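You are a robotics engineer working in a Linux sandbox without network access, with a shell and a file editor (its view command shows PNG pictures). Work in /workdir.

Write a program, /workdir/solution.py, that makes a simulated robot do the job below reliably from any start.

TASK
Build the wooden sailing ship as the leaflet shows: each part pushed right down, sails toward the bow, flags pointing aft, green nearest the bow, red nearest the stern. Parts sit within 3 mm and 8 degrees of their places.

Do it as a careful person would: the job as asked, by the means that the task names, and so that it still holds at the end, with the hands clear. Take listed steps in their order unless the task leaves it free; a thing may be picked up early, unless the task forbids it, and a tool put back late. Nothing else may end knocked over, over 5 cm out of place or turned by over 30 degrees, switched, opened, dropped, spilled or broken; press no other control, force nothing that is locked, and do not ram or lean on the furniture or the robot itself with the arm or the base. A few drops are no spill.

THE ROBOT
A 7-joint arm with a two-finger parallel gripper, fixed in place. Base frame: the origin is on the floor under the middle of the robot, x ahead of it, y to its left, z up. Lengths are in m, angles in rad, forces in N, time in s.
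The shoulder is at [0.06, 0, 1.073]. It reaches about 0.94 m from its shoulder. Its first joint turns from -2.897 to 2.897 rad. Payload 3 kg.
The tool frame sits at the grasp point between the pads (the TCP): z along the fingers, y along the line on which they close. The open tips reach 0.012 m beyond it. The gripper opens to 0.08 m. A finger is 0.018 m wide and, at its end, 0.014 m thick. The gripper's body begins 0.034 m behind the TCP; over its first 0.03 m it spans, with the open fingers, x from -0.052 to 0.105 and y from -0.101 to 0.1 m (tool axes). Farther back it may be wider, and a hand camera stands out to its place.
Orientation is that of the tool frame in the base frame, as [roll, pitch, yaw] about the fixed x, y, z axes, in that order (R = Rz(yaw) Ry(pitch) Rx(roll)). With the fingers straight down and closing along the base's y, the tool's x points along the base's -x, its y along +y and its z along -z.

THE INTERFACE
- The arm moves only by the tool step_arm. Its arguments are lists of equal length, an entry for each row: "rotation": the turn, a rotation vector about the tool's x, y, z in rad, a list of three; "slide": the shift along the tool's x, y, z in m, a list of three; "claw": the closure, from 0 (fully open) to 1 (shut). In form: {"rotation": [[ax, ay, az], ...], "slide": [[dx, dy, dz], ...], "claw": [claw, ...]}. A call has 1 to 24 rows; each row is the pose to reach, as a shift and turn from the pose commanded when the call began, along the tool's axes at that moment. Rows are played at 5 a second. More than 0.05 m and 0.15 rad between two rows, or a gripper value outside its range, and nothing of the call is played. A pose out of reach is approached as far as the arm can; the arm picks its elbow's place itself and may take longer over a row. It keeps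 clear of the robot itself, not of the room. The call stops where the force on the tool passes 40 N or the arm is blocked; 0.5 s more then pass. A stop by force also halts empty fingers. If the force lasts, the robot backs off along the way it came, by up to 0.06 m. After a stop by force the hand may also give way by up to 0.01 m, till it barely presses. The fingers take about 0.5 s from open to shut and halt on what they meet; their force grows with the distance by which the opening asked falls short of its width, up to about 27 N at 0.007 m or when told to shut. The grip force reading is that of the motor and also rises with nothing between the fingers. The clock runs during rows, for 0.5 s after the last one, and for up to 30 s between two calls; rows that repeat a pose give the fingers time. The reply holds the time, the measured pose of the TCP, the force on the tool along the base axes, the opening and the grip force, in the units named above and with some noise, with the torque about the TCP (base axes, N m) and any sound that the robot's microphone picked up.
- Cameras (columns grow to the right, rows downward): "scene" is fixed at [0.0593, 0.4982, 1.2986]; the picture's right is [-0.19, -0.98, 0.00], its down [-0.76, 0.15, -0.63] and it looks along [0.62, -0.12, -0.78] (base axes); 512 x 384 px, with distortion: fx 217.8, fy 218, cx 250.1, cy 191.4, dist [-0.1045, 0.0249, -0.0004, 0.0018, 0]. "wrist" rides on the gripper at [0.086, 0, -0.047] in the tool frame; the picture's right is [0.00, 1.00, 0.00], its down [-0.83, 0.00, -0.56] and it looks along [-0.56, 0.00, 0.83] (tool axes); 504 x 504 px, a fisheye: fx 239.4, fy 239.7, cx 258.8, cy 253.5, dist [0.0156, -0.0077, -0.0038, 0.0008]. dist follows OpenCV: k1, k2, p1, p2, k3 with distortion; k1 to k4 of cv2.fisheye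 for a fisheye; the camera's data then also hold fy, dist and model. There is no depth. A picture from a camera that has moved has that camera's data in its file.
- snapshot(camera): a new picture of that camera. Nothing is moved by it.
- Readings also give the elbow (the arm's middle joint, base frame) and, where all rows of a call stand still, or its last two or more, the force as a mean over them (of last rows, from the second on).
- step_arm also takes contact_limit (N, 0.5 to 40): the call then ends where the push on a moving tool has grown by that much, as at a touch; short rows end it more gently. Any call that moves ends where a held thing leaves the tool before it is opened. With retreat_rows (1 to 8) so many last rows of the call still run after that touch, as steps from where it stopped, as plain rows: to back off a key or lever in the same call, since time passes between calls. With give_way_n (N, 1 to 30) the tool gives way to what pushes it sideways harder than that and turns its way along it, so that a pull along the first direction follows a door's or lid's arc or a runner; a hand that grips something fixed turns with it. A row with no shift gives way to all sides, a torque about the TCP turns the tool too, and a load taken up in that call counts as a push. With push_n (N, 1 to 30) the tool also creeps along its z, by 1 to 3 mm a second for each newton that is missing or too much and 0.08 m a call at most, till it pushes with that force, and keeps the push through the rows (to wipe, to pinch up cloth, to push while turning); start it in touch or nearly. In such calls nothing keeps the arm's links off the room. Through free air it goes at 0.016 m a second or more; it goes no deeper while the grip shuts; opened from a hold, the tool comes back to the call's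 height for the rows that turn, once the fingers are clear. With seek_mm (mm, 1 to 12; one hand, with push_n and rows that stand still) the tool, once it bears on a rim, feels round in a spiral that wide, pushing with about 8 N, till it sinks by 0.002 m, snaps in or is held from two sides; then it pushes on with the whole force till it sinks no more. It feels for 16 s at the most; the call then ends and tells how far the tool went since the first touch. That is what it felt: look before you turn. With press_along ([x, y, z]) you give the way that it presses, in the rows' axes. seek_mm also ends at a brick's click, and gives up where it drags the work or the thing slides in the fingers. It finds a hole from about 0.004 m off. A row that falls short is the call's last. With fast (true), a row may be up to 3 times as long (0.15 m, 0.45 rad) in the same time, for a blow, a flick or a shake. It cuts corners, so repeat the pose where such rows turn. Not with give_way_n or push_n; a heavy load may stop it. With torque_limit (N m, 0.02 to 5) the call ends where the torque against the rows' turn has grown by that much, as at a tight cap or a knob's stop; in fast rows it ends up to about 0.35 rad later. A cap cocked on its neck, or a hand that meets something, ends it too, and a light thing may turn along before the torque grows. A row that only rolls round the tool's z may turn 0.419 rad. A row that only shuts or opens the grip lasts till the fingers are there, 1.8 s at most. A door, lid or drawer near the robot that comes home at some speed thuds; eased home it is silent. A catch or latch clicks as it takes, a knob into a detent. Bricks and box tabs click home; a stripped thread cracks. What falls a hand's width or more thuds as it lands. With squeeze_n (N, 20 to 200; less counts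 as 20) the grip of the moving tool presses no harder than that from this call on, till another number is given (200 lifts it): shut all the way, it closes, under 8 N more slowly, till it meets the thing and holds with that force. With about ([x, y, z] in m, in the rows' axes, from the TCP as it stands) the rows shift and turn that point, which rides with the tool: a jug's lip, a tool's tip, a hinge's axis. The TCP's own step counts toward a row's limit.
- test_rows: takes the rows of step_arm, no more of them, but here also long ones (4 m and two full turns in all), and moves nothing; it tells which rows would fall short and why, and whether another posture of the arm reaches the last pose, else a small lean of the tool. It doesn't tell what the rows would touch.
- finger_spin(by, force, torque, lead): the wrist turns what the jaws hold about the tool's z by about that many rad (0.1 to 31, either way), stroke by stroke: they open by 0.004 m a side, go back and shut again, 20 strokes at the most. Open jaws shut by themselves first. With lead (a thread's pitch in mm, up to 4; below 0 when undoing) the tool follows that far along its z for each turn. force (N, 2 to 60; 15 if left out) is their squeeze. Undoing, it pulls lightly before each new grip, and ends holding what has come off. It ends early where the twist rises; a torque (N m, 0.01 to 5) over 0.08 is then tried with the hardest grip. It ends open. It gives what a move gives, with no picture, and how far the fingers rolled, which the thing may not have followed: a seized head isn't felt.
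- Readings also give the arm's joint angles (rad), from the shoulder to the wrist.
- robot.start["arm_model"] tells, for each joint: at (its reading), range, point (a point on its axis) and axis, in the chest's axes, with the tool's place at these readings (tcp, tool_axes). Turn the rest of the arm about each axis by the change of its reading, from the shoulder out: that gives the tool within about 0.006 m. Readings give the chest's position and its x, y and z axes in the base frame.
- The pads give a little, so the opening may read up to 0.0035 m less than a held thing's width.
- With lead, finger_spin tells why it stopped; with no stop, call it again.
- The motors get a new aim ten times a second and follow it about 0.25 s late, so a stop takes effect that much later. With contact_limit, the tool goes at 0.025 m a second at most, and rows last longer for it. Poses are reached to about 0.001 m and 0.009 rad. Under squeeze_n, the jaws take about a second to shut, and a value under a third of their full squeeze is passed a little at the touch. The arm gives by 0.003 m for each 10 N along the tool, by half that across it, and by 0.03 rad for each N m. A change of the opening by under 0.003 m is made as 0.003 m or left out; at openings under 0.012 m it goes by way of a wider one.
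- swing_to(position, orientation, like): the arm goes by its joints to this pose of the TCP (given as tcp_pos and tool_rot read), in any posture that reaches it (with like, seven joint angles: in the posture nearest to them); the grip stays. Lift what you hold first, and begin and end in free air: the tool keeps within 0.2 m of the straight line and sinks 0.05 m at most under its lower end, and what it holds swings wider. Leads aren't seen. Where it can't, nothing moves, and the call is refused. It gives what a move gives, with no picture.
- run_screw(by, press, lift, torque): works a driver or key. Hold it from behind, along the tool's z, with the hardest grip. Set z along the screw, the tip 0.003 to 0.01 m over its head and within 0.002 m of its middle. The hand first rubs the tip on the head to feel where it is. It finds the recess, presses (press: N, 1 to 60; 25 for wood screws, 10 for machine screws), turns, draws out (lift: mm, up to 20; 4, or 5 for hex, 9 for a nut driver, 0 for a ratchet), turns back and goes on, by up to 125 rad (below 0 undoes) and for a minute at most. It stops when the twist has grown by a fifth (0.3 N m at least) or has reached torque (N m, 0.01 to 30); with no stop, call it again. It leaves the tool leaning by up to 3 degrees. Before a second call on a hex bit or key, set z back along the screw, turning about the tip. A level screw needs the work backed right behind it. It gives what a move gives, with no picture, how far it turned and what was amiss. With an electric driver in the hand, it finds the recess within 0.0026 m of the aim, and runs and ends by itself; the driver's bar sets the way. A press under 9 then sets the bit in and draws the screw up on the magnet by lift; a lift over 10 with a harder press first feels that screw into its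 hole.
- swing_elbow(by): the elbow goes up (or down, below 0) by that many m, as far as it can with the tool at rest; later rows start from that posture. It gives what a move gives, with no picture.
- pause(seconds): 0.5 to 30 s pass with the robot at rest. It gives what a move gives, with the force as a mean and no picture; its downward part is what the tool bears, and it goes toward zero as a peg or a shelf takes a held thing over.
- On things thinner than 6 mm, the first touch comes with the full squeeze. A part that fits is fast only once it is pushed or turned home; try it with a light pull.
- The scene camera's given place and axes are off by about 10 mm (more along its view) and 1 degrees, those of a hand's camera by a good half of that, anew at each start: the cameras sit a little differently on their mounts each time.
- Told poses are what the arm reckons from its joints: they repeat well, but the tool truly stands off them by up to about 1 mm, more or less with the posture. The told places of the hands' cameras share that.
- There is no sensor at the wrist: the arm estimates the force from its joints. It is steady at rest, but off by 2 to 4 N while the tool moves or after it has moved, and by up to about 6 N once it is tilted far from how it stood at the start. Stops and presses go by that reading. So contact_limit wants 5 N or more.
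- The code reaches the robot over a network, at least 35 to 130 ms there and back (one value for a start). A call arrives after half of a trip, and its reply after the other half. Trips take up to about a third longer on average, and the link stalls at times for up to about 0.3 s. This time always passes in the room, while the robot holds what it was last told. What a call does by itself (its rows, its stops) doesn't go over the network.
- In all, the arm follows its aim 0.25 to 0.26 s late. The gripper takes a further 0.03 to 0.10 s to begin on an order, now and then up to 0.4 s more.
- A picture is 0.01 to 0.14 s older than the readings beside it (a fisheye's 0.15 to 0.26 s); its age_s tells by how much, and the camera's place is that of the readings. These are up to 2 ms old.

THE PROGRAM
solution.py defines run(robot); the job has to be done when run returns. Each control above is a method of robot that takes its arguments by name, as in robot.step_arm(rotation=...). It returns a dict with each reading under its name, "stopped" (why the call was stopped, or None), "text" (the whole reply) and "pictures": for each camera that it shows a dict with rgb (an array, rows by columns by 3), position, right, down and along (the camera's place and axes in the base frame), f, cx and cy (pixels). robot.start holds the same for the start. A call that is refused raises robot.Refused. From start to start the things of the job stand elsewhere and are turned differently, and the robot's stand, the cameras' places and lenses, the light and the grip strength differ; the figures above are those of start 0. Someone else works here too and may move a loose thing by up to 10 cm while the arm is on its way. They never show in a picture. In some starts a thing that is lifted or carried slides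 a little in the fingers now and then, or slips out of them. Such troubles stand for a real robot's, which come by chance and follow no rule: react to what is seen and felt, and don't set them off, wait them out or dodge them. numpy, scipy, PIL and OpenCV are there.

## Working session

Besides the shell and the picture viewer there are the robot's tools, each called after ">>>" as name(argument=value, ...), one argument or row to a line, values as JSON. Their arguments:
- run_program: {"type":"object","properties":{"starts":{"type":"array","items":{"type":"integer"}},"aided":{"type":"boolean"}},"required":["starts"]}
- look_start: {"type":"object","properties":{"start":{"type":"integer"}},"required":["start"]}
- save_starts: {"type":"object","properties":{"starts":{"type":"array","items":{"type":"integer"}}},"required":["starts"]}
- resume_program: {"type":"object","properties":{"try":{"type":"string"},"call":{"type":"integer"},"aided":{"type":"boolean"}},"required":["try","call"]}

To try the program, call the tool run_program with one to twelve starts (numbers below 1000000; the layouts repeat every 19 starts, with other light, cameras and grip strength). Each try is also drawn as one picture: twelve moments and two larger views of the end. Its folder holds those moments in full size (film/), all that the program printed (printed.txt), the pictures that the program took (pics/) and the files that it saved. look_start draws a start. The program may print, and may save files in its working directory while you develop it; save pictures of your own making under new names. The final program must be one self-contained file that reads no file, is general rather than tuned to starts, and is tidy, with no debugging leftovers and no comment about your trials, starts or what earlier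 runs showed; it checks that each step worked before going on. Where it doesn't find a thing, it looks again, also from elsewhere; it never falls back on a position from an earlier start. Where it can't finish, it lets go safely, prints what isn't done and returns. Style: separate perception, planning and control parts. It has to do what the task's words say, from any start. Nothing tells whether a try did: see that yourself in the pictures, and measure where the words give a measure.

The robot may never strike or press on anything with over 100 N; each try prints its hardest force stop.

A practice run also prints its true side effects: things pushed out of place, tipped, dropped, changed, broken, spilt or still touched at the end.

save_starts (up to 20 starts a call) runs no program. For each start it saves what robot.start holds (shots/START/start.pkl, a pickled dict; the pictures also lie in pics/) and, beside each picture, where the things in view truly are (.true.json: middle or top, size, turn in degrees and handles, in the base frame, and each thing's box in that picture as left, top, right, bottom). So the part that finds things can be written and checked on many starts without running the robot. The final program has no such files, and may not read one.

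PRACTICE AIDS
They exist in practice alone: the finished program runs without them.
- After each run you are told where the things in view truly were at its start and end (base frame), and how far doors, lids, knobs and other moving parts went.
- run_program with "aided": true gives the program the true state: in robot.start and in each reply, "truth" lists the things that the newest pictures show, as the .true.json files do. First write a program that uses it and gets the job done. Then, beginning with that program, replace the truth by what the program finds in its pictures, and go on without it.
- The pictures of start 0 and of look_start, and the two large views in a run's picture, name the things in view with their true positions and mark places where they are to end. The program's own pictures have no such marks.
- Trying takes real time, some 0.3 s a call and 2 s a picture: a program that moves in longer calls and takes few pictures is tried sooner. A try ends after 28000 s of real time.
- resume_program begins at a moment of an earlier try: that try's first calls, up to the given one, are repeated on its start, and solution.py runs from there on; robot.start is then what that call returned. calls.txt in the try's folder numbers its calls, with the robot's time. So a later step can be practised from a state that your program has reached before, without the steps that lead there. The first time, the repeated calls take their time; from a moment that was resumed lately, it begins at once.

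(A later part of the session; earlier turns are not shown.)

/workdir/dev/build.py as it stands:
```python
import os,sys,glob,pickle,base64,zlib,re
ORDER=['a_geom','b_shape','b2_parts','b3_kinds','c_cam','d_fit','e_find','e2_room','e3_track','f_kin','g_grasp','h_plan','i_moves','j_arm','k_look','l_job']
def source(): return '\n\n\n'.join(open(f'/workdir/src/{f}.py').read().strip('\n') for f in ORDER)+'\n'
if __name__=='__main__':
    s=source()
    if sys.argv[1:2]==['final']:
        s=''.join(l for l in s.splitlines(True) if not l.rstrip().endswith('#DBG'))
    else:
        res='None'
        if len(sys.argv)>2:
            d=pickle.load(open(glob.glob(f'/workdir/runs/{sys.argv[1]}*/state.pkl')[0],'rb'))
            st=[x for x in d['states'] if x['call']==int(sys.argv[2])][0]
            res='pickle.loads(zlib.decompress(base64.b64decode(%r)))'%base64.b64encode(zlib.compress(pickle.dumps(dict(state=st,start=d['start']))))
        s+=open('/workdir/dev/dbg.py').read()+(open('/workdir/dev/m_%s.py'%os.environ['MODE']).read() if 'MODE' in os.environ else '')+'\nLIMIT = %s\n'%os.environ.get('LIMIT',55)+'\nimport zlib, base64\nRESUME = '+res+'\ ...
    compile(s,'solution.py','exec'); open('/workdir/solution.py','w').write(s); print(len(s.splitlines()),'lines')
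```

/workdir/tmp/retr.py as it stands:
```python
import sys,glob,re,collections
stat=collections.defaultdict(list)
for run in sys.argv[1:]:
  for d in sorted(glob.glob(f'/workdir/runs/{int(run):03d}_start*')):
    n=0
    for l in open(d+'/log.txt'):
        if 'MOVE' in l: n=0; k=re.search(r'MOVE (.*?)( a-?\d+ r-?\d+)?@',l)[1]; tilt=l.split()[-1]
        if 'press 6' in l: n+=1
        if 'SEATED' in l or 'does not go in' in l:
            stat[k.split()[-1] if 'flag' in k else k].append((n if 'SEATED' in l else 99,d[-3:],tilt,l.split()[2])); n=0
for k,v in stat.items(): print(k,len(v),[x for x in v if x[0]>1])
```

```bash
cd /workdir; cp tmp/final_v1.py solution.py; python tmp/retr.py 33; grep -h "hole\|press 6" runs/033_start*/log.txt | cut -c1-110
```

```text
short mast 16 [(2, '224', '0', 'p44')]
long mast 8 []
 141 c87 p40   hole 0.75 0.72 [ 0.3 -0.1] [ 0.5 -0.1]
 146 c91 p40   press 6 short -0.4 [-0.7  1.5] [-1.4  0.7] [0.7 0.6] [0.3 0.5] [-0.1, 1.2, 0.4]
 183 c121 p51   hole 0.58 0.70 [ 0.4 -0.1] [0.3 0.6]
 188 c125 p51   press 6 short -0.3 [-1.1  1. ] [-0.6  0.2] [-0.4 -0.1] [-0.2  0.2] [-1.1, -0.1, 2.9]
 224 c156 p62   hole 0.68 0.75 [ 0.3 -0. ] [0.3 0.3]
 229 c160 p62   press 6 short -0.1 [-0.8  1.2] [-0.8  0.2] [ 0.4 -0.2] [-0.5 -0. ] [-1.0, 0.1, 0.9]
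 226 c124 p53   hole 0.61 0.80 [ 0.6 -0. ] [1.1 0. ]
 231 c128 p53   press 6 short -1.3 [-0.1  0.9] [-0.4 -0.1] [0.7 0.5] [ 0.1 -0.1] [-1.0, 1.2, 0.8]
 267 c159 p64   hole 0.53 0.72 [0.2 0.1] [ 0.1 -0. ]
 272 c163 p64   press 6 short -0.7 [-0.3  1.1] [-0.5 -0.5] [ 0.5 -0.9] [0.  0.3] [-0.7, 1.9, 0.8]
 305 c194 p75   hole 0.60 0.78 [0.3 0.4] [0.9 0.5]
 310 c198 p75   press 6 short -0.6 [-1.5  0.6] [0.3 0.2] [-0.1 -0.2] [0.2 0.3] [-1.5, -0.7, 0.3]
 135 c87 p41   hole 0.62 0.80 [-0.  -0.8] [ 0.7 -0.1]
 140 c91 p41   press 6 short -2.0 [0.6 1.3] [-0.5 -0.5] [-0.4 -0.4] [0.4 0.3] [1.3, -1.2, 3.3]
 174 c122 p52   hole 0.74 0.75 [0.3 0.1] [ 1.  -0.2]
 179 c126 p52   press 6 short -0.9 [-0.5 -0. ] [ 0.7 -0.5] [ 0.8 -0.4] [ 0.4 -0.2] [0.5, -1.5, 3.1]
 219 c159 p63   hole 0.71 0.79 [ 0.2 -0. ] [1. 0.]
 224 c163 p63   press 6 short -0.6 [-0.1 -1.1] [ 0.4 -0.6] [0.6 0.4] [0.4 0.3] [1.3, -0.5, 3.0]
 137 c88 p41   hole 0.64 0.81 [0.3 0.2] [ 0.6 -0.2]
 142 c92 p41   press 6 short 0.1 [-1.4  0.7] [1.  0.6] [0.5 0.2] [0.1 0.2] [2.9, 0.4, 0.2]
 177 c123 p52   hole 0.58 0.77 [0.7 0.2] [ 0.5 -0.1]
 182 c127 p52   press 6 short -1.0 [ 0.6 -0.2] [0.3 1.3] [-0.   0.6] [-0.3 -0.5] [2.5, -0.1, -2.0]
 216 c158 p63   hole 0.62 0.78 [ 0.6 -0. ] [ 0.7 -0.2]
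 220 c162 p63   press 6 short -0.6 [-0.4 -0.3] [-0.3  0.7] [ 0.3 -0.3] [0.2 0.4] [0.0, -1.4, 7.0]
 136 c88 p41   hole 0.67 0.79 [ 0.6 -0.3] [ 0.6 -0. ]
 140 c92 p41   press 6 short -1.4 [ 0.2 -0.7] [ 0.3 -0.9] [0.7 0.2] [0.2 0.8] [0.2, -1.3, -0.3]
 177 c124 p52   hole 0.63 0.76 [0.3 0.1] [-0.3 -0.1]
 182 c128 p52   press 6 short -1.3 [-0.1 -0.8] [0.6 0.7] [-0.6  1. ] [-0.6  0.6] [0.1, -0.7, 0.6]
 225 c161 p63   hole 0.64 0.80 [0. 0.] [ 1.  -0.4]
 230 c165 p63   press 6 short -0.4 [-0.9 -0.6] [-0.1  0. ] [0.3 0.4] [ 0.  -0.6] [-1.3, -0.6, -1.0]
 147 c89 p40   hole 0.73 0.78 [ 0.  -0.1] [ 0.4 -0.2]
 152 c93 p40   press 6 short -0.3 [-0. -0.] [-0.1  0.2] [ 0.2 -0.1] [-0.4  0. ] [0.5, -2.0, -1.2]
 188 c123 p51   hole 0.62 0.81 [0.3 0.1] [0.6 0.2]
 193 c127 p51   press 6 short -0.7 [ 0.4 -0.1] [ 0.7 -0.3] [-0.9  0.3] [-0.1  1.2] [1.0, -1.0, -0.5]
 229 c158 p62   hole 0.65 0.75 [ 0.1 -0. ] [0.3 0.1]
 234 c162 p62   press 6 short -0.3 [-0.3  1.2] [-0.5  0.4] [0.5 0. ] [0.3 0.1] [0.5, -0.4, -1.2]
 140 c88 p41   hole 0.73 0.79 [0.  0.8] [ 0.6 -0.1]
 144 c92 p41   press 6 short 12.5 [0.8 0.3] [-0.3  0.2] [-0.2  0.1] [-0.  -1.1] [0.7, 0.6, 1.2]
 147 c96 p42   hole 0.66 0.78 [0.2 0.7] [-1.5 -0.2]
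 152 c100 p42   press 6 short -2.3 [ 0.4 -1. ] [-0.6  1.1] [0.3 0.5] [0.5 0.4] [1.5, 0.7, 6.4]
 188 c131 p53   hole 0.72 0.76 [0.3 0.1] [0.4 0.2]
 193 c135 p53   press 6 short -0.3 [1.8 0.1] [-0.9  0.6] [-0.4 -0.2] [-0.3 -0. ] [0.8, 1.0, 1.8]
 226 c166 p64   hole 0.67 0.80 [0.1 0. ] [ 0.6 -0.2]
 231 c170 p64   press 6 short -0.5 [0.2 1.2] [ 0.7 -0.4] [-0.3 -0.8] [0.6 0.5] [1.0, 1.8, 0.4]
 137 c87 p40   hole 0.71 0.82 [-0.3  0.1] [ 1.  -0.3]
 142 c91 p40   press 6 short 12.5 [ 0.5 -2.1] [0.  0.3] [0.2 0.6] [ 0. -0.] [-1.8, -1.4, -1.7]
 180 c122 p51   hole 0.62 0.81 [-0.2  0.1] [ 0.5 -0.1]
 185 c126 p51   press 6 short -0.9 [1.8 0.6] [0.2 0.4] [-0.5  0.3] [-0.4  0.3] [-0.8, -2.3, 0.6]
 219 c157 p62   hole 0.67 0.82 [ 0.5 -0. ] [ 1.1 -0.4]
 224 c161 p62   press 6 short -0.6 [ 0.8 -0.2] [-0.6  0.9] [-0.1  0. ] [0.4 0.3] [-2.8, -1.6, 0.3]
```

```bash
cd /workdir; LIMIT=75 python dev/build.py
```

```text
3122 lines
```

>>> run_program(
  starts=[229,230,231,232,233,234,235,236,237],
)

```text
start 229: the program ran to its end; ended at 1475 s after 1119 calls; force stops 0; side effects: none; picture: runs/034_start229/film.png
truly, at the start (base frame, m): ship hull middle [0.352, 0.564, 0.791], turned -38.0 degrees; ship cabin middle [0.155, 0.529, 0.759], turned -160.0 degrees; ship helm middle [-0.086, 0.754, 0.759], turned -3.0 degrees; lifeboat middle [0.446, 0.304, 0.748], turned -44.0 degrees; model cannon middle [0.242, 0.325, 0.751], turned 34.0 degrees; model cannon middle [0.199, 0.419, 0.751], turned -173.0 degrees; short mast middle [0.099, 0.82, 0.803], turned -44.0 degrees; large sail middle [-0.008, 0.708, 0.772], turned -91.0 degrees; topmast middle [0.649, 0.345, 0.783], turned -65.0 degrees; small sail middle [0.298, 0.239, 0.748], turned -165.0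 degrees; red flag middle [0.378, 0.358, 0.758], turned 28.0 degrees; long mast middle [0.062, 0.854, 0.813], turned -44.0 degrees; large sail middle [-0.011, 0.645, 0.784], turned -43.0 degrees; topmast middle [0.344, 0.412, 0.783], turned -94.0 degrees; small sail middle [0.453, 0.207, 0.779], turned -42.0 degrees; yellow flag middle [0.288, 0.356, 0.758], turned 148.0 degrees
truly, at the end (base frame, m): ship hull middle [0.352, 0.564, 0.791], turned -38.0 degrees; ship cabin middle [0.212, 0.675, 0.829], turned -38.0 degrees; ship helm middle [0.221, 0.668, 0.859], turned 142.0 degrees; lifeboat middle [0.295, 0.609, 0.818], turned 142.0 degrees; model cannon middle [0.391, 0.569, 0.821], turned 142.0 degrees; model cannon middle [0.356, 0.525, 0.821], turned -38.0 degrees; short mast middle [0.258, 0.638, 0.851], turned -38.0 degrees; large sail middle [0.261, 0.636, 0.866], turned -38.0 degrees; topmast middle [0.412, 0.517, 0.936], turned 142.0 degrees; small sail middle [0.336, 0.577, 0.966], turned -39.0 degrees; red flag middle [0.251, 0.644, 0.986], turned -38.0 degrees; long mast middle [0.333, 0.579, 0.861], turned 51.0 degrees; large sail middle [0.336, 0.577, 0.886], turned -39.0 degrees; topmast middle [0.258, 0.639, 0.936], turned -128.0 degrees; small sail middle [0.261, 0.637, 0.946], turned -38.0 degrees; yellow flag middle [0.326, 0.586, 1.006], turned -39.0 degrees
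Trying again, as the part slipped out of the fingers.
Trying again, as the part slipped out of the fingers.
The ship is built.

start 230: the program ran to its end; ended at 2076 s after 1313 calls; force stops 0; side effects: none; picture: runs/034_start230/film.png
truly, at the start (base frame, m): ship hull middle [0.427, 0.492, 0.791], turned -45.0 degrees; ship cabin middle [0.19, 0.432, 0.759], turned 163.0 degrees; ship helm middle [0.514, 0.605, 0.759], turned 90.0 degrees; lifeboat middle [0.37, 0.381, 0.748], turned 141.0 degrees; model cannon middle [0.337, 0.305, 0.751], turned -113.0 degrees; model cannon middle [0.451, 0.261, 0.751], turned -170.0 degrees; short mast middle [0.226, 0.766, 0.803], turned -68.0 degrees; large sail middle [0.069, 0.694, 0.784], turned -55.0 degrees; topmast middle [0.659, 0.459, 0.783], turned 115.0 degrees; small sail middle [0.358, 0.196, 0.761], turned 110.0 degrees; red flag middle [0.409, 0.304, 0.758], turned -11.0 degrees; long mast middle [0.207, 0.813, 0.813], turned -68.0 degrees; large sail middle [0.1, 0.649, 0.784], turned -55.0 degrees; topmast middle [0.702, 0.29, 0.783], turned 83.0 degrees; small sail middle [0.517, 0.147, 0.779], turned -34.0 degrees; yellow flag middle [0.208, 0.566, 0.758], turned -90.0 degrees
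truly, at the end (base frame, m): ship hull middle [0.428, 0.492, 0.791], turned -45.0 degrees; ship cabin middle [0.302, 0.618, 0.829], turned -45.0 degrees; ship helm middle [0.31, 0.61, 0.859], turned -45.0 degrees; lifeboat middle [0.377, 0.543, 0.818], turned 135.0 degrees; model cannon middle [0.467, 0.492, 0.821], turned 135.0 degrees; model cannon middle [0.427, 0.452, 0.821], turned -45.0 degrees; large sail middle [0.484, 0.436, 0.866], turned -45.0 degrees; topmast middle [0.343, 0.577, 0.936], turned -46.0 degrees; small sail middle [0.346, 0.574, 0.946], turned -46.0 degrees; red flag middle [0.336, 0.584, 0.986], turned -46.0 degrees; long mast middle [0.41, 0.509, 0.861], turned -42.0 degrees; large sail middle [0.413, 0.507, 0.886], turned -40.0 degrees; topmast middle [0.481, 0.439, 0.936], turned -135.0 degrees; small sail middle [0.484, 0.436, 0.946], turned -45.0 degrees; yellow flag middle [0.404, 0.516, 1.006], turned -44.0 degrees; short mast middle [0.481, 0.439, 0.851], turned 135.0 degrees
Trying again, as the part slipped out of the fingers.
Trying again, as the part slipped out of the fingers.
Trying again, as the part slipped out of the fingers.
Trying again, as something is in the way.
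Trying again, as something is in the way.
The ship is built.

start 231: the program ran to its end; ended at 1468 s after 1032 calls; force stops 1, the hardest at 40 N; side effects: none; picture: runs/034_start231/film.png
truly, at the start (base frame, m): ship hull middle [0.649, 0.155, 0.791], turned -90.0 degrees; ship cabin middle [0.465, 0.342, 0.759], turned 171.0 degrees; ship helm middle [0.438, 0.036, 0.759], turned -22.0 degrees; lifeboat middle [0.569, 0.372, 0.748], turned 81.0 degrees; model cannon middle [0.401, 0.316, 0.751], turned -24.0 degrees; model cannon middle [0.541, 0.16, 0.751], turned 44.0 degrees; short mast middle [0.629, 0.492, 0.803], turned -90.0 degrees; large sail middle [0.468, 0.604, 0.747], turned 83.0 degrees; topmast middle [0.562, 0.227, 0.783], turned -132.0 degrees; small sail middle [0.448, -0.064, 0.748], turned 115.0 degrees; red flag middle [0.463, 0.123, 0.758], turned 145.0 degrees; long mast middle [0.629, 0.542, 0.813], turned -90.0 degrees; large sail middle [0.447, 0.524, 0.757], turned -94.0 degrees; topmast middle [0.707, -0.185, 0.783], turned 172.0 degrees; small sail middle [0.509, -0.14, 0.779], turned -93.0 degrees; yellow flag middle [0.515, 0.095, 0.758], turned 144.0 degrees
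truly, at the end (base frame, m): ship hull middle [0.648, 0.155, 0.791], turned -90.0 degrees; ship cabin middle [0.649, 0.334, 0.829], turned -90.0 degrees; ship helm middle [0.649, 0.322, 0.859], turned 90.0 degrees; lifeboat middle [0.648, 0.227, 0.818], turned 89.0 degrees; model cannon middle [0.62, 0.128, 0.821], turned -91.0 degrees; model cannon middle [0.676, 0.127, 0.821], turned 90.0 degrees; short mast middle [0.649, 0.275, 0.851], turned 180.0 degrees; large sail middle [0.649, 0.271, 0.866], turned -90.0 degrees; topmast middle [0.649, 0.274, 0.936], turned 179.0 degrees; small sail middle [0.649, 0.271, 0.946], turned -91.0 degrees; red flag middle [0.65, 0.284, 0.986], turned -91.0 degrees; long mast middle [0.648, 0.18, 0.861], turned -90.0 degrees; large sail middle [0.648, 0.176, 0.886], turned -90.0 degrees; topmast middle [0.648, 0.08, 0.936], turned 180.0 degrees; small sail middle [0.648, 0.076, 0.946], turned -90.0 degrees; yellow flag middle [0.649, 0.189, 1.006], turned -90.0 degrees
The ship is built.

start 232: the program ran to its end; ended at 1317 s after 1019 calls; force stops 0; side effects: none; picture: runs/034_start232/film.png
truly, at the start (base frame, m): ship hull middle [0.408, 0.494, 0.791], turned -38.0 degrees; ship cabin middle [0.107, 0.547, 0.759], turned 112.0 degrees; ship helm middle [0.013, 0.544, 0.759], turned 58.0 degrees; lifeboat middle [0.415, 0.322, 0.748], turned 108.0 degrees; model cannon middle [0.301, 0.448, 0.751], turned 124.0 degrees; model cannon middle [0.237, 0.407, 0.751], turned 127.0 degrees; short mast middle [0.152, 0.762, 0.803], turned -57.0 degrees; large sail middle [-0.025, 0.707, 0.784], turned -29.0 degrees; topmast middle [0.542, 0.52, 0.783], turned 25.0 degrees; small sail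 middle [0.366, 0.239, 0.748], turned 38.0 degrees; red flag middle [0.28, 0.343, 0.758], turned -144.0 degrees; long mast middle [0.125, 0.804, 0.813], turned -57.0 degrees; large sail middle [0.023, 0.679, 0.784], turned -29.0 degrees; topmast middle [0.348, 0.371, 0.783], turned -27.0 degrees; small sail middle [0.51, 0.174, 0.779], turned -44.0 degrees; yellow flag middle [0.176, 0.435, 0.758], turned -123.0 degrees
truly, at the end (base frame, m): ship hull middle [0.407, 0.493, 0.791], turned -39.0 degrees; ship cabin middle [0.268, 0.605, 0.829], turned -39.0 degrees; ship helm middle [0.277, 0.598, 0.859], turned 143.0 degrees; lifeboat middle [0.35, 0.539, 0.818], turned 141.0 degrees; model cannon middle [0.446, 0.498, 0.821], turned 141.0 degrees; model cannon middle [0.41, 0.454, 0.821], turned -39.0 degrees; short mast middle [0.314, 0.568, 0.851], turned -39.0 degrees; large sail middle [0.469, 0.444, 0.866], turned -39.0 degrees; topmast middle [0.314, 0.569, 0.936], turned 141.0 degrees; small sail middle [0.317, 0.566, 0.946], turned -39.0 degrees; red flag middle [0.306, 0.575, 0.986], turned -39.0 degrees; long mast middle [0.387, 0.509, 0.861], turned -39.0 degrees; large sail middle [0.39, 0.507, 0.886], turned -39.0 degrees; topmast middle [0.387, 0.509, 0.956], turned -39.0 degrees; small sail middle [0.39, 0.507, 0.966], turned -39.0 degrees; yellow flag middle [0.38, 0.515, 1.006], turned -39.0 degrees
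Trying again, as the part is gone.
The ship is built.

start 233: the program ran to its end; ended at 1152 s after 866 calls; force stops 0; side effects: none; picture: runs/034_start233/film.png
truly, at the start (base frame, m): ship hull middle [0.38, 0.467, 0.791], turned -45.0 degrees; ship cabin middle [0.166, 0.419, 0.759], turned 42.0 degrees; ship helm middle [0.41, 0.608, 0.759], turned 75.0 degrees; lifeboat middle [0.486, 0.513, 0.748], turned -88.0 degrees; model cannon middle [0.34, 0.319, 0.751], turned -178.0 degrees; model cannon middle [0.597, 0.323, 0.751], turned -34.0 degrees; short mast middle [0.186, 0.784, 0.803], turned -33.0 degrees; large sail middle [0.014, 0.688, 0.784], turned -38.0 degrees; topmast middle [0.471, 0.046, 0.783], turned -131.0 degrees; small sail middle [0.328, 0.249, 0.748], turned -135.0 degrees; red flag middle [0.239, 0.354, 0.758], turned -153.0 degrees; long mast middle [0.144, 0.811, 0.813], turned -33.0 degrees; large sail middle [0.058, 0.654, 0.784], turned -38.0 degrees; topmast middle [0.549, 0.423, 0.783], turned 44.0 degrees; small sail middle [0.479, 0.184, 0.779], turned -57.0 degrees; yellow flag middle [0.231, 0.447, 0.758], turned 170.0 degrees
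truly, at the end (base frame, m): ship hull middle [0.38, 0.467, 0.791], turned -45.0 degrees; ship cabin middle [0.253, 0.593, 0.829], turned -45.0 degrees; ship helm middle [0.262, 0.585, 0.859], turned -45.0 degrees; lifeboat middle [0.328, 0.518, 0.818], turned 135.0 degrees; model cannon middle [0.379, 0.428, 0.821], turned -45.0 degrees; model cannon middle [0.419, 0.467, 0.821], turned 136.0 degrees; short mast middle [0.295, 0.551, 0.851], turned 45.0 degrees; large sail middle [0.436, 0.411, 0.866], turned -45.0 degrees; topmast middle [0.433, 0.413, 0.936], turned 136.0 degrees; small sail middle [0.365, 0.481, 0.966], turned -45.0 degrees; red flag middle [0.289, 0.558, 0.986], turned -45.0 degrees; long mast middle [0.362, 0.484, 0.861], turned 45.0 degrees; large sail middle [0.365, 0.482, 0.886], turned -45.0 degrees; topmast middle [0.295, 0.551, 0.936], turned 135.0 degrees; small sail middle [0.436, 0.41, 0.946], turned -45.0 degrees; yellow flag middle [0.355, 0.491, 1.006], turned -44.0 degrees
The ship is built.

start 234: the program ran to its end; ended at 1295 s after 956 calls; force stops 0; side effects: none; picture: runs/034_start234/film.png
truly, at the start (base frame, m): ship hull middle [0.675, 0.172, 0.791], turned -89.0 degrees; ship cabin middle [0.551, 0.216, 0.759], turned 78.0 degrees; ship helm middle [0.511, 0.099, 0.759], turned 174.0 degrees; lifeboat middle [0.576, 0.519, 0.748], turned -37.0 degrees; model cannon middle [0.597, 0.034, 0.751], turned 5.0 degrees; model cannon middle [0.778, -0.014, 0.751], turned -59.0 degrees; short mast middle [0.815, 0.472, 0.803], turned -59.0 degrees; large sail middle [0.672, 0.565, 0.784], turned -107.0 degrees; topmast middle [0.498, -0.06, 0.783], turned -96.0 degrees; small sail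 middle [0.647, -0.117, 0.779], turned -128.0 degrees; red flag middle [0.575, -0.026, 0.758], turned 166.0 degrees; long mast middle [0.79, 0.515, 0.813], turned -59.0 degrees; large sail middle [0.656, 0.513, 0.784], turned -107.0 degrees; topmast middle [0.782, -0.078, 0.783], turned 155.0 degrees; small sail middle [0.613, -0.161, 0.779], turned -128.0 degrees; yellow flag middle [0.47, 0.147, 0.758], turned 113.0 degrees
truly, at the end (base frame, m): ship hull middle [0.674, 0.172, 0.791], turned -89.0 degrees; ship cabin middle [0.672, 0.351, 0.829], turned -89.0 degrees; ship helm middle [0.673, 0.339, 0.859], turned 90.0 degrees; lifeboat middle [0.673, 0.245, 0.818], turned 91.0 degrees; model cannon middle [0.647, 0.145, 0.821], turned -89.0 degrees; short mast middle [0.673, 0.292, 0.851], turned -179.0 degrees; large sail middle [0.675, 0.093, 0.866], turned -89.0 degrees; topmast middle [0.673, 0.292, 0.936], turned 91.0 degrees; small sail middle [0.673, 0.288, 0.946], turned -89.0 degrees; red flag middle [0.673, 0.301, 0.986], turned -91.0 degrees; long mast middle [0.674, 0.197, 0.861], turned 91.0 degrees; large sail middle [0.674, 0.193, 0.886], turned -90.0 degrees; topmast middle [0.674, 0.196, 0.956], turned 91.0 degrees; small sail middle [0.674, 0.193, 0.966], turned -89.0 degrees; yellow flag middle [0.674, 0.206, 1.006], turned -89.0 degrees; large sail middle [0.673, 0.288, 0.866], turned -89.0 degrees
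The ship is built.

start 235: the program ran to its end; ended at 1432 s after 1047 calls; force stops 0; side effects: none; picture: runs/034_start235/film.png
truly, at the start (base frame, m): ship hull middle [0.534, 0.456, 0.791], turned -45.0 degrees; ship cabin middle [0.649, 0.482, 0.759], turned -47.0 degrees; ship helm middle [0.439, 0.223, 0.759], turned -164.0 degrees; lifeboat middle [0.457, 0.306, 0.748], turned 174.0 degrees; model cannon middle [0.814, 0.445, 0.751], turned 141.0 degrees; model cannon middle [0.375, 0.357, 0.751], turned -177.0 degrees; short mast middle [0.315, 0.728, 0.803], turned -59.0 degrees; large sail middle [0.192, 0.636, 0.784], turned -61.0 degrees; topmast middle [0.603, 0.079, 0.783], turned -131.0 degrees; small sail middle [0.572, 0.205, 0.754], turned -154.0 degrees; red flag middle [0.599, 0.286, 0.758], turned 119.0 degrees; long mast middle [0.289, 0.771, 0.813], turned -59.0 degrees; large sail middle [0.218, 0.588, 0.784], turned -61.0 degrees; topmast middle [0.765, 0.284, 0.783], turned 162.0 degrees; small sail middle [0.649, 0.147, 0.779], turned -53.0 degrees; yellow flag middle [0.386, 0.458, 0.758], turned -30.0 degrees
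truly, at the end (base frame, m): ship hull middle [0.534, 0.456, 0.791], turned -45.0 degrees; ship cabin middle [0.407, 0.583, 0.829], turned -45.0 degrees; ship helm middle [0.416, 0.575, 0.859], turned 135.0 degrees; lifeboat middle [0.482, 0.507, 0.818], turned 135.0 degrees; model cannon middle [0.533, 0.417, 0.821], turned -45.0 degrees; short mast middle [0.449, 0.541, 0.851], turned 135.0 degrees; large sail middle [0.519, 0.471, 0.886], turned -45.0 degrees; topmast middle [0.516, 0.474, 0.956], turned 45.0 degrees; small sail middle [0.451, 0.539, 0.946], turned -45.0 degrees; red flag middle [0.441, 0.548, 0.986], turned -45.0 degrees; long mast middle [0.516, 0.474, 0.861], turned 45.0 degrees; large sail middle [0.589, 0.4, 0.866], turned -45.0 degrees; topmast middle [0.587, 0.403, 0.936], turned -45.0 degrees; small sail middle [0.589, 0.401, 0.946], turned -45.0 degrees; yellow flag middle [0.509, 0.481, 1.006], turned -44.0 degrees; short mast middle [0.587, 0.403, 0.851], turned 45.0 degrees
The ship is built.

start 236: the program ran to its end; ended at 1225 s after 953 calls; force stops 0; side effects: none; picture: runs/034_start236/film.png
truly, at the start (base frame, m): ship hull middle [0.401, 0.473, 0.791], turned -44.0 degrees; ship cabin middle [0.123, 0.453, 0.759], turned 6.0 degrees; ship helm middle [0.315, 0.415, 0.759], turned 164.0 degrees; lifeboat middle [0.214, 0.341, 0.748], turned 113.0 degrees; model cannon middle [0.515, 0.243, 0.751], turned -12.0 degrees; short mast middle [0.161, 0.699, 0.803], turned -43.0 degrees; large sail middle [-0.039, 0.605, 0.784], turned -40.0 degrees; topmast middle [0.689, 0.36, 0.783], turned -105.0 degrees; small sail middle [0.369, 0.215, 0.748], turned 78.0 degrees; red flag middle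 [0.36, 0.361, 0.758], turned -67.0 degrees; long mast middle [0.124, 0.733, 0.813], turned -43.0 degrees; large sail middle [0.004, 0.57, 0.784], turned -40.0 degrees; topmast middle [0.634, 0.329, 0.783], turned -13.0 degrees; small sail middle [0.476, 0.152, 0.779], turned -45.0 degrees; yellow flag middle [0.231, 0.503, 0.758], turned -61.0 degrees; short mast middle [0.198, 0.665, 0.803], turned -43.0 degrees
truly, at the end (base frame, m): ship hull middle [0.4, 0.472, 0.791], turned -45.0 degrees; ship cabin middle [0.273, 0.597, 0.829], turned -45.0 degrees; ship helm middle [0.282, 0.589, 0.859], turned -44.0 degrees; lifeboat middle [0.349, 0.524, 0.818], turned -45.0 degrees; model cannon middle [0.44, 0.473, 0.821], turned 136.0 degrees; model cannon middle [0.4, 0.433, 0.821], turned -44.0 degrees; short mast middle [0.315, 0.556, 0.851], turned -45.0 degrees; large sail middle [0.386, 0.487, 0.886], turned -45.0 degrees; topmast middle [0.455, 0.419, 0.936], turned 136.0 degrees; small sail middle [0.319, 0.553, 0.946], turned -44.0 degrees; red flag middle [0.308, 0.563, 0.986], turned -45.0 degrees; long mast middle [0.383, 0.489, 0.861], turned -135.0 degrees; large sail middle [0.457, 0.416, 0.866], turned -45.0 degrees; topmast middle [0.383, 0.489, 0.956], turned -135.0 degrees; small sail middle [0.386, 0.486, 0.966], turned -45.0 degrees; yellow flag middle [0.376, 0.496, 1.006], turned -44.0 degrees
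The ship is built.

start 237: the program ran to its end; ended at 1440 s after 1058 calls; force stops 0; side effects: none; picture: runs/034_start237/film.png
truly, at the start (base frame, m): ship hull middle [0.467, 0.549, 0.791], turned 146.0 degrees; ship cabin middle [0.176, 0.455, 0.759], turned -58.0 degrees; ship helm middle [0.285, 0.566, 0.759], turned 21.0 degrees; lifeboat middle [0.266, 0.335, 0.748], turned 73.0 degrees; model cannon middle [0.52, 0.306, 0.751], turned 93.0 degrees; model cannon middle [0.354, 0.223, 0.751], turned 113.0 degrees; short mast middle [0.197, 0.8, 0.803], turned -75.0 degrees; large sail middle [-0.008, 0.661, 0.761], turned 173.0 degrees; topmast middle [0.325, 0.494, 0.783], turned 12.0 degrees; small sail middle [0.42, 0.231, 0.748], turned -111.0 degrees; red flag middle [0.324, 0.292, 0.758], turned -81.0 degrees; long mast middle [0.185, 0.848, 0.813], turned -75.0 degrees; large sail middle [0.088, 0.678, 0.784], turned -34.0 degrees; topmast middle [0.468, 0.129, 0.783], turned -122.0 degrees; small sail middle [0.61, 0.254, 0.748], turned -129.0 degrees; yellow flag middle [0.244, 0.496, 0.758], turned -64.0 degrees
truly, at the end (base frame, m): ship hull middle [0.467, 0.549, 0.791], turned 146.0 degrees; ship cabin middle [0.615, 0.448, 0.829], turned 146.0 degrees; ship helm middle [0.604, 0.455, 0.859], turned 146.0 degrees; lifeboat middle [0.527, 0.508, 0.818], turned 146.0 degrees; model cannon middle [0.429, 0.541, 0.821], turned -34.0 degrees; model cannon middle [0.46, 0.587, 0.821], turned 145.0 degrees; large sail middle [0.563, 0.483, 0.866], turned 146.0 degrees; topmast middle [0.566, 0.481, 0.936], turned 145.0 degrees; small sail middle [0.484, 0.537, 0.966], turned 146.0 degrees; red flag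 middle [0.574, 0.476, 0.986], turned 146.0 degrees; large sail middle [0.402, 0.593, 0.866], turned 146.0 degrees; small sail middle [0.402, 0.593, 0.946], turned 146.0 degrees; yellow flag middle [0.495, 0.529, 1.006], turned 145.0 degrees; short mast middle [0.405, 0.591, 0.851], turned 56.0 degrees; large sail middle [0.484, 0.537, 0.886], turned 146.0 degrees; topmast middle [0.405, 0.591, 0.936], turned -34.0 degrees
Trying again, as the fingers missed the part.
Trying again, as the fingers missed the part.
Trying again, as the fingers missed the part.
The ship is built.
```

```bash
cd /workdir; cp tmp/final_v1.py solution.py; python tmp/retr.py 34; grep -n "STOP\|BLOCKED\|TOUCH\|SHORT\|TROUBLE\|SAYS\| miss\|UNSEAT" runs/034_start*/log.txt | cut -c6-230
```

```text
cabin 9 [(3, '231', '0', 'p45')]
lifeboat 9 []
helm 9 [(3, '231', '0', 'p58'), (4, '232', '9', 'p70'), (2, '236', '18', 'p66'), (3, '237', '0', 'p76')]
cannon 18 []
short mast 18 [(4, '232', '0', 'p149'), (3, '233', '0', 'p122')]
long mast 9 [(4, '232', '9', 'p135'), (4, '235', '9', 'p136')]
large sail 27 [(2, '229', '0', 'p141'), (2, '229', '51', 'p218'), (3, '230', '0', 'p166'), (2, '230', '0', 'p189'), (2, '233', '0', 'p134'), (3, '236', '0', 'p172'), (3, '237', '0', 'p144')]
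topmast 27 [(2, '229', '0', 'p230'), (2, '230', '0', 'p201'), (2, '236', '0', 'p217'), (2, '236', '0', 'p229')]
small sail 27 []
flag 27 [(2, '237', '0', 'p298'), (6, '237', '27', 'p325')]
034_start229/log.txt:170: 658 c520 p173   SAYS heard: thud
034_start229/log.txt:171: 658 c520 p173 STOP stopped in row 7: the held thing left the tool; the commanded pose is now the measured one [171.8 535.4 948.1|102.8 -134.9 -58.7]
034_start229/log.txt:172: 658 c520 p173 TROUBLE the part slipped out of the fingers
034_start229/log.txt:275:1041 c791 p260   SAYS heard: thud
034_start229/log.txt:276:1041 c791 p260 STOP stopped in row 5: the held thing left the tool; the commanded pose is now the measured one [443.5 358.7 962.3|-169.2 61.4 0.5]
034_start229/log.txt:277:1041 c791 p260 TROUBLE the part slipped out of the fingers
034_start230/log.txt:63: 312 c219 p82 STOP stopped in row 8: the held thing left the tool; the commanded pose is now the measured one [435.3 400.3 860.1|-172.0 -47.4 -12.1]
034_start230/log.txt:64: 312 c219 p82 TROUBLE the part slipped out of the fingers
034_start230/log.txt:306:1201 c874 p284 STOP stopped in row 4: the held thing left the tool; the commanded pose is now the measured one [658.7 308.7 890.8|148.9 46.0 -27.8]
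034_start230/log.txt:307:1201 c874 p284 TROUBLE the part slipped out of the fingers
034_start230/log.txt:348:1356 c981 p320   SAYS heard: thud
034_start230/log.txt:349:1356 c981 p320 STOP stopped in row 6: the held thing left the tool; the commanded pose is now the measured one [416.8 371.9 996.5|-102.1 140.2 13.0]
034_start230/log.txt:350:1356 c981 p320 TROUBLE the part slipped out of the fingers
034_start230/log.txt:408:1596 c1072 p353 TOUCH [59.9 -0.5 -106.8|0.7 0.2 -0.0] [ 0.648  0.154  0.188  2.429 -1.295  0.182 -1.585] [-1.6, -2.0, 3.2]
034_start230/log.txt:409:1597 c1073 p353 TROUBLE something is in the way
034_start230/log.txt:413:1645 c1081 p355 TOUCH [-58.2 -1.0 -101.7|0.4 0.2 0.3] [ 0.367  0.19   0.475  2.414 -1.356  0.237  1.581] [-1.5, -0.7, -1.3]
034_start230/log.txt:414:1647 c1082 p355 TROUBLE something is in the way
034_start231/log.txt:90: 452 c305 p102 STOP stopped in row 3: the force on the tool passed its limit at 40 N (the readings are from after the stop); the commanded pose is now the measured one [538.4 156.7 756.7|-172.9 -31.3 -
034_start232/log.txt:77: 362 c273 p93 TROUBLE the part is gone
034_start237/log.txt:169: 698 c529 p171   miss False 0.0272 [-0.9 -0.0 -20.7|-2.1 1.0 -1.0] [ 1.326  0.597 -0.044  2.084 -0.656  0.393  1.443]
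034_start237/log.txt:170: 701 c531 p171 TROUBLE the fingers missed the part
034_start237/log.txt:175: 716 c540 p174   miss False 0.0268 [-1.1 0.0 -21.7|-0.0 0.6 0.0] [ 1.33   0.602 -0.035  2.059 -0.646  0.456  1.463]
034_start237/log.txt:176: 718 c542 p174 TROUBLE the fingers missed the part
034_start237/log.txt:181: 734 c551 p177   miss False 0.0271 [-0.4 0.9 -21.2|-0.3 0.3 -0.2] [ 1.325  0.604 -0.031  2.059 -0.658  0.45   1.471]
034_start237/log.txt:182: 737 c553 p177 TROUBLE the fingers missed the part
```

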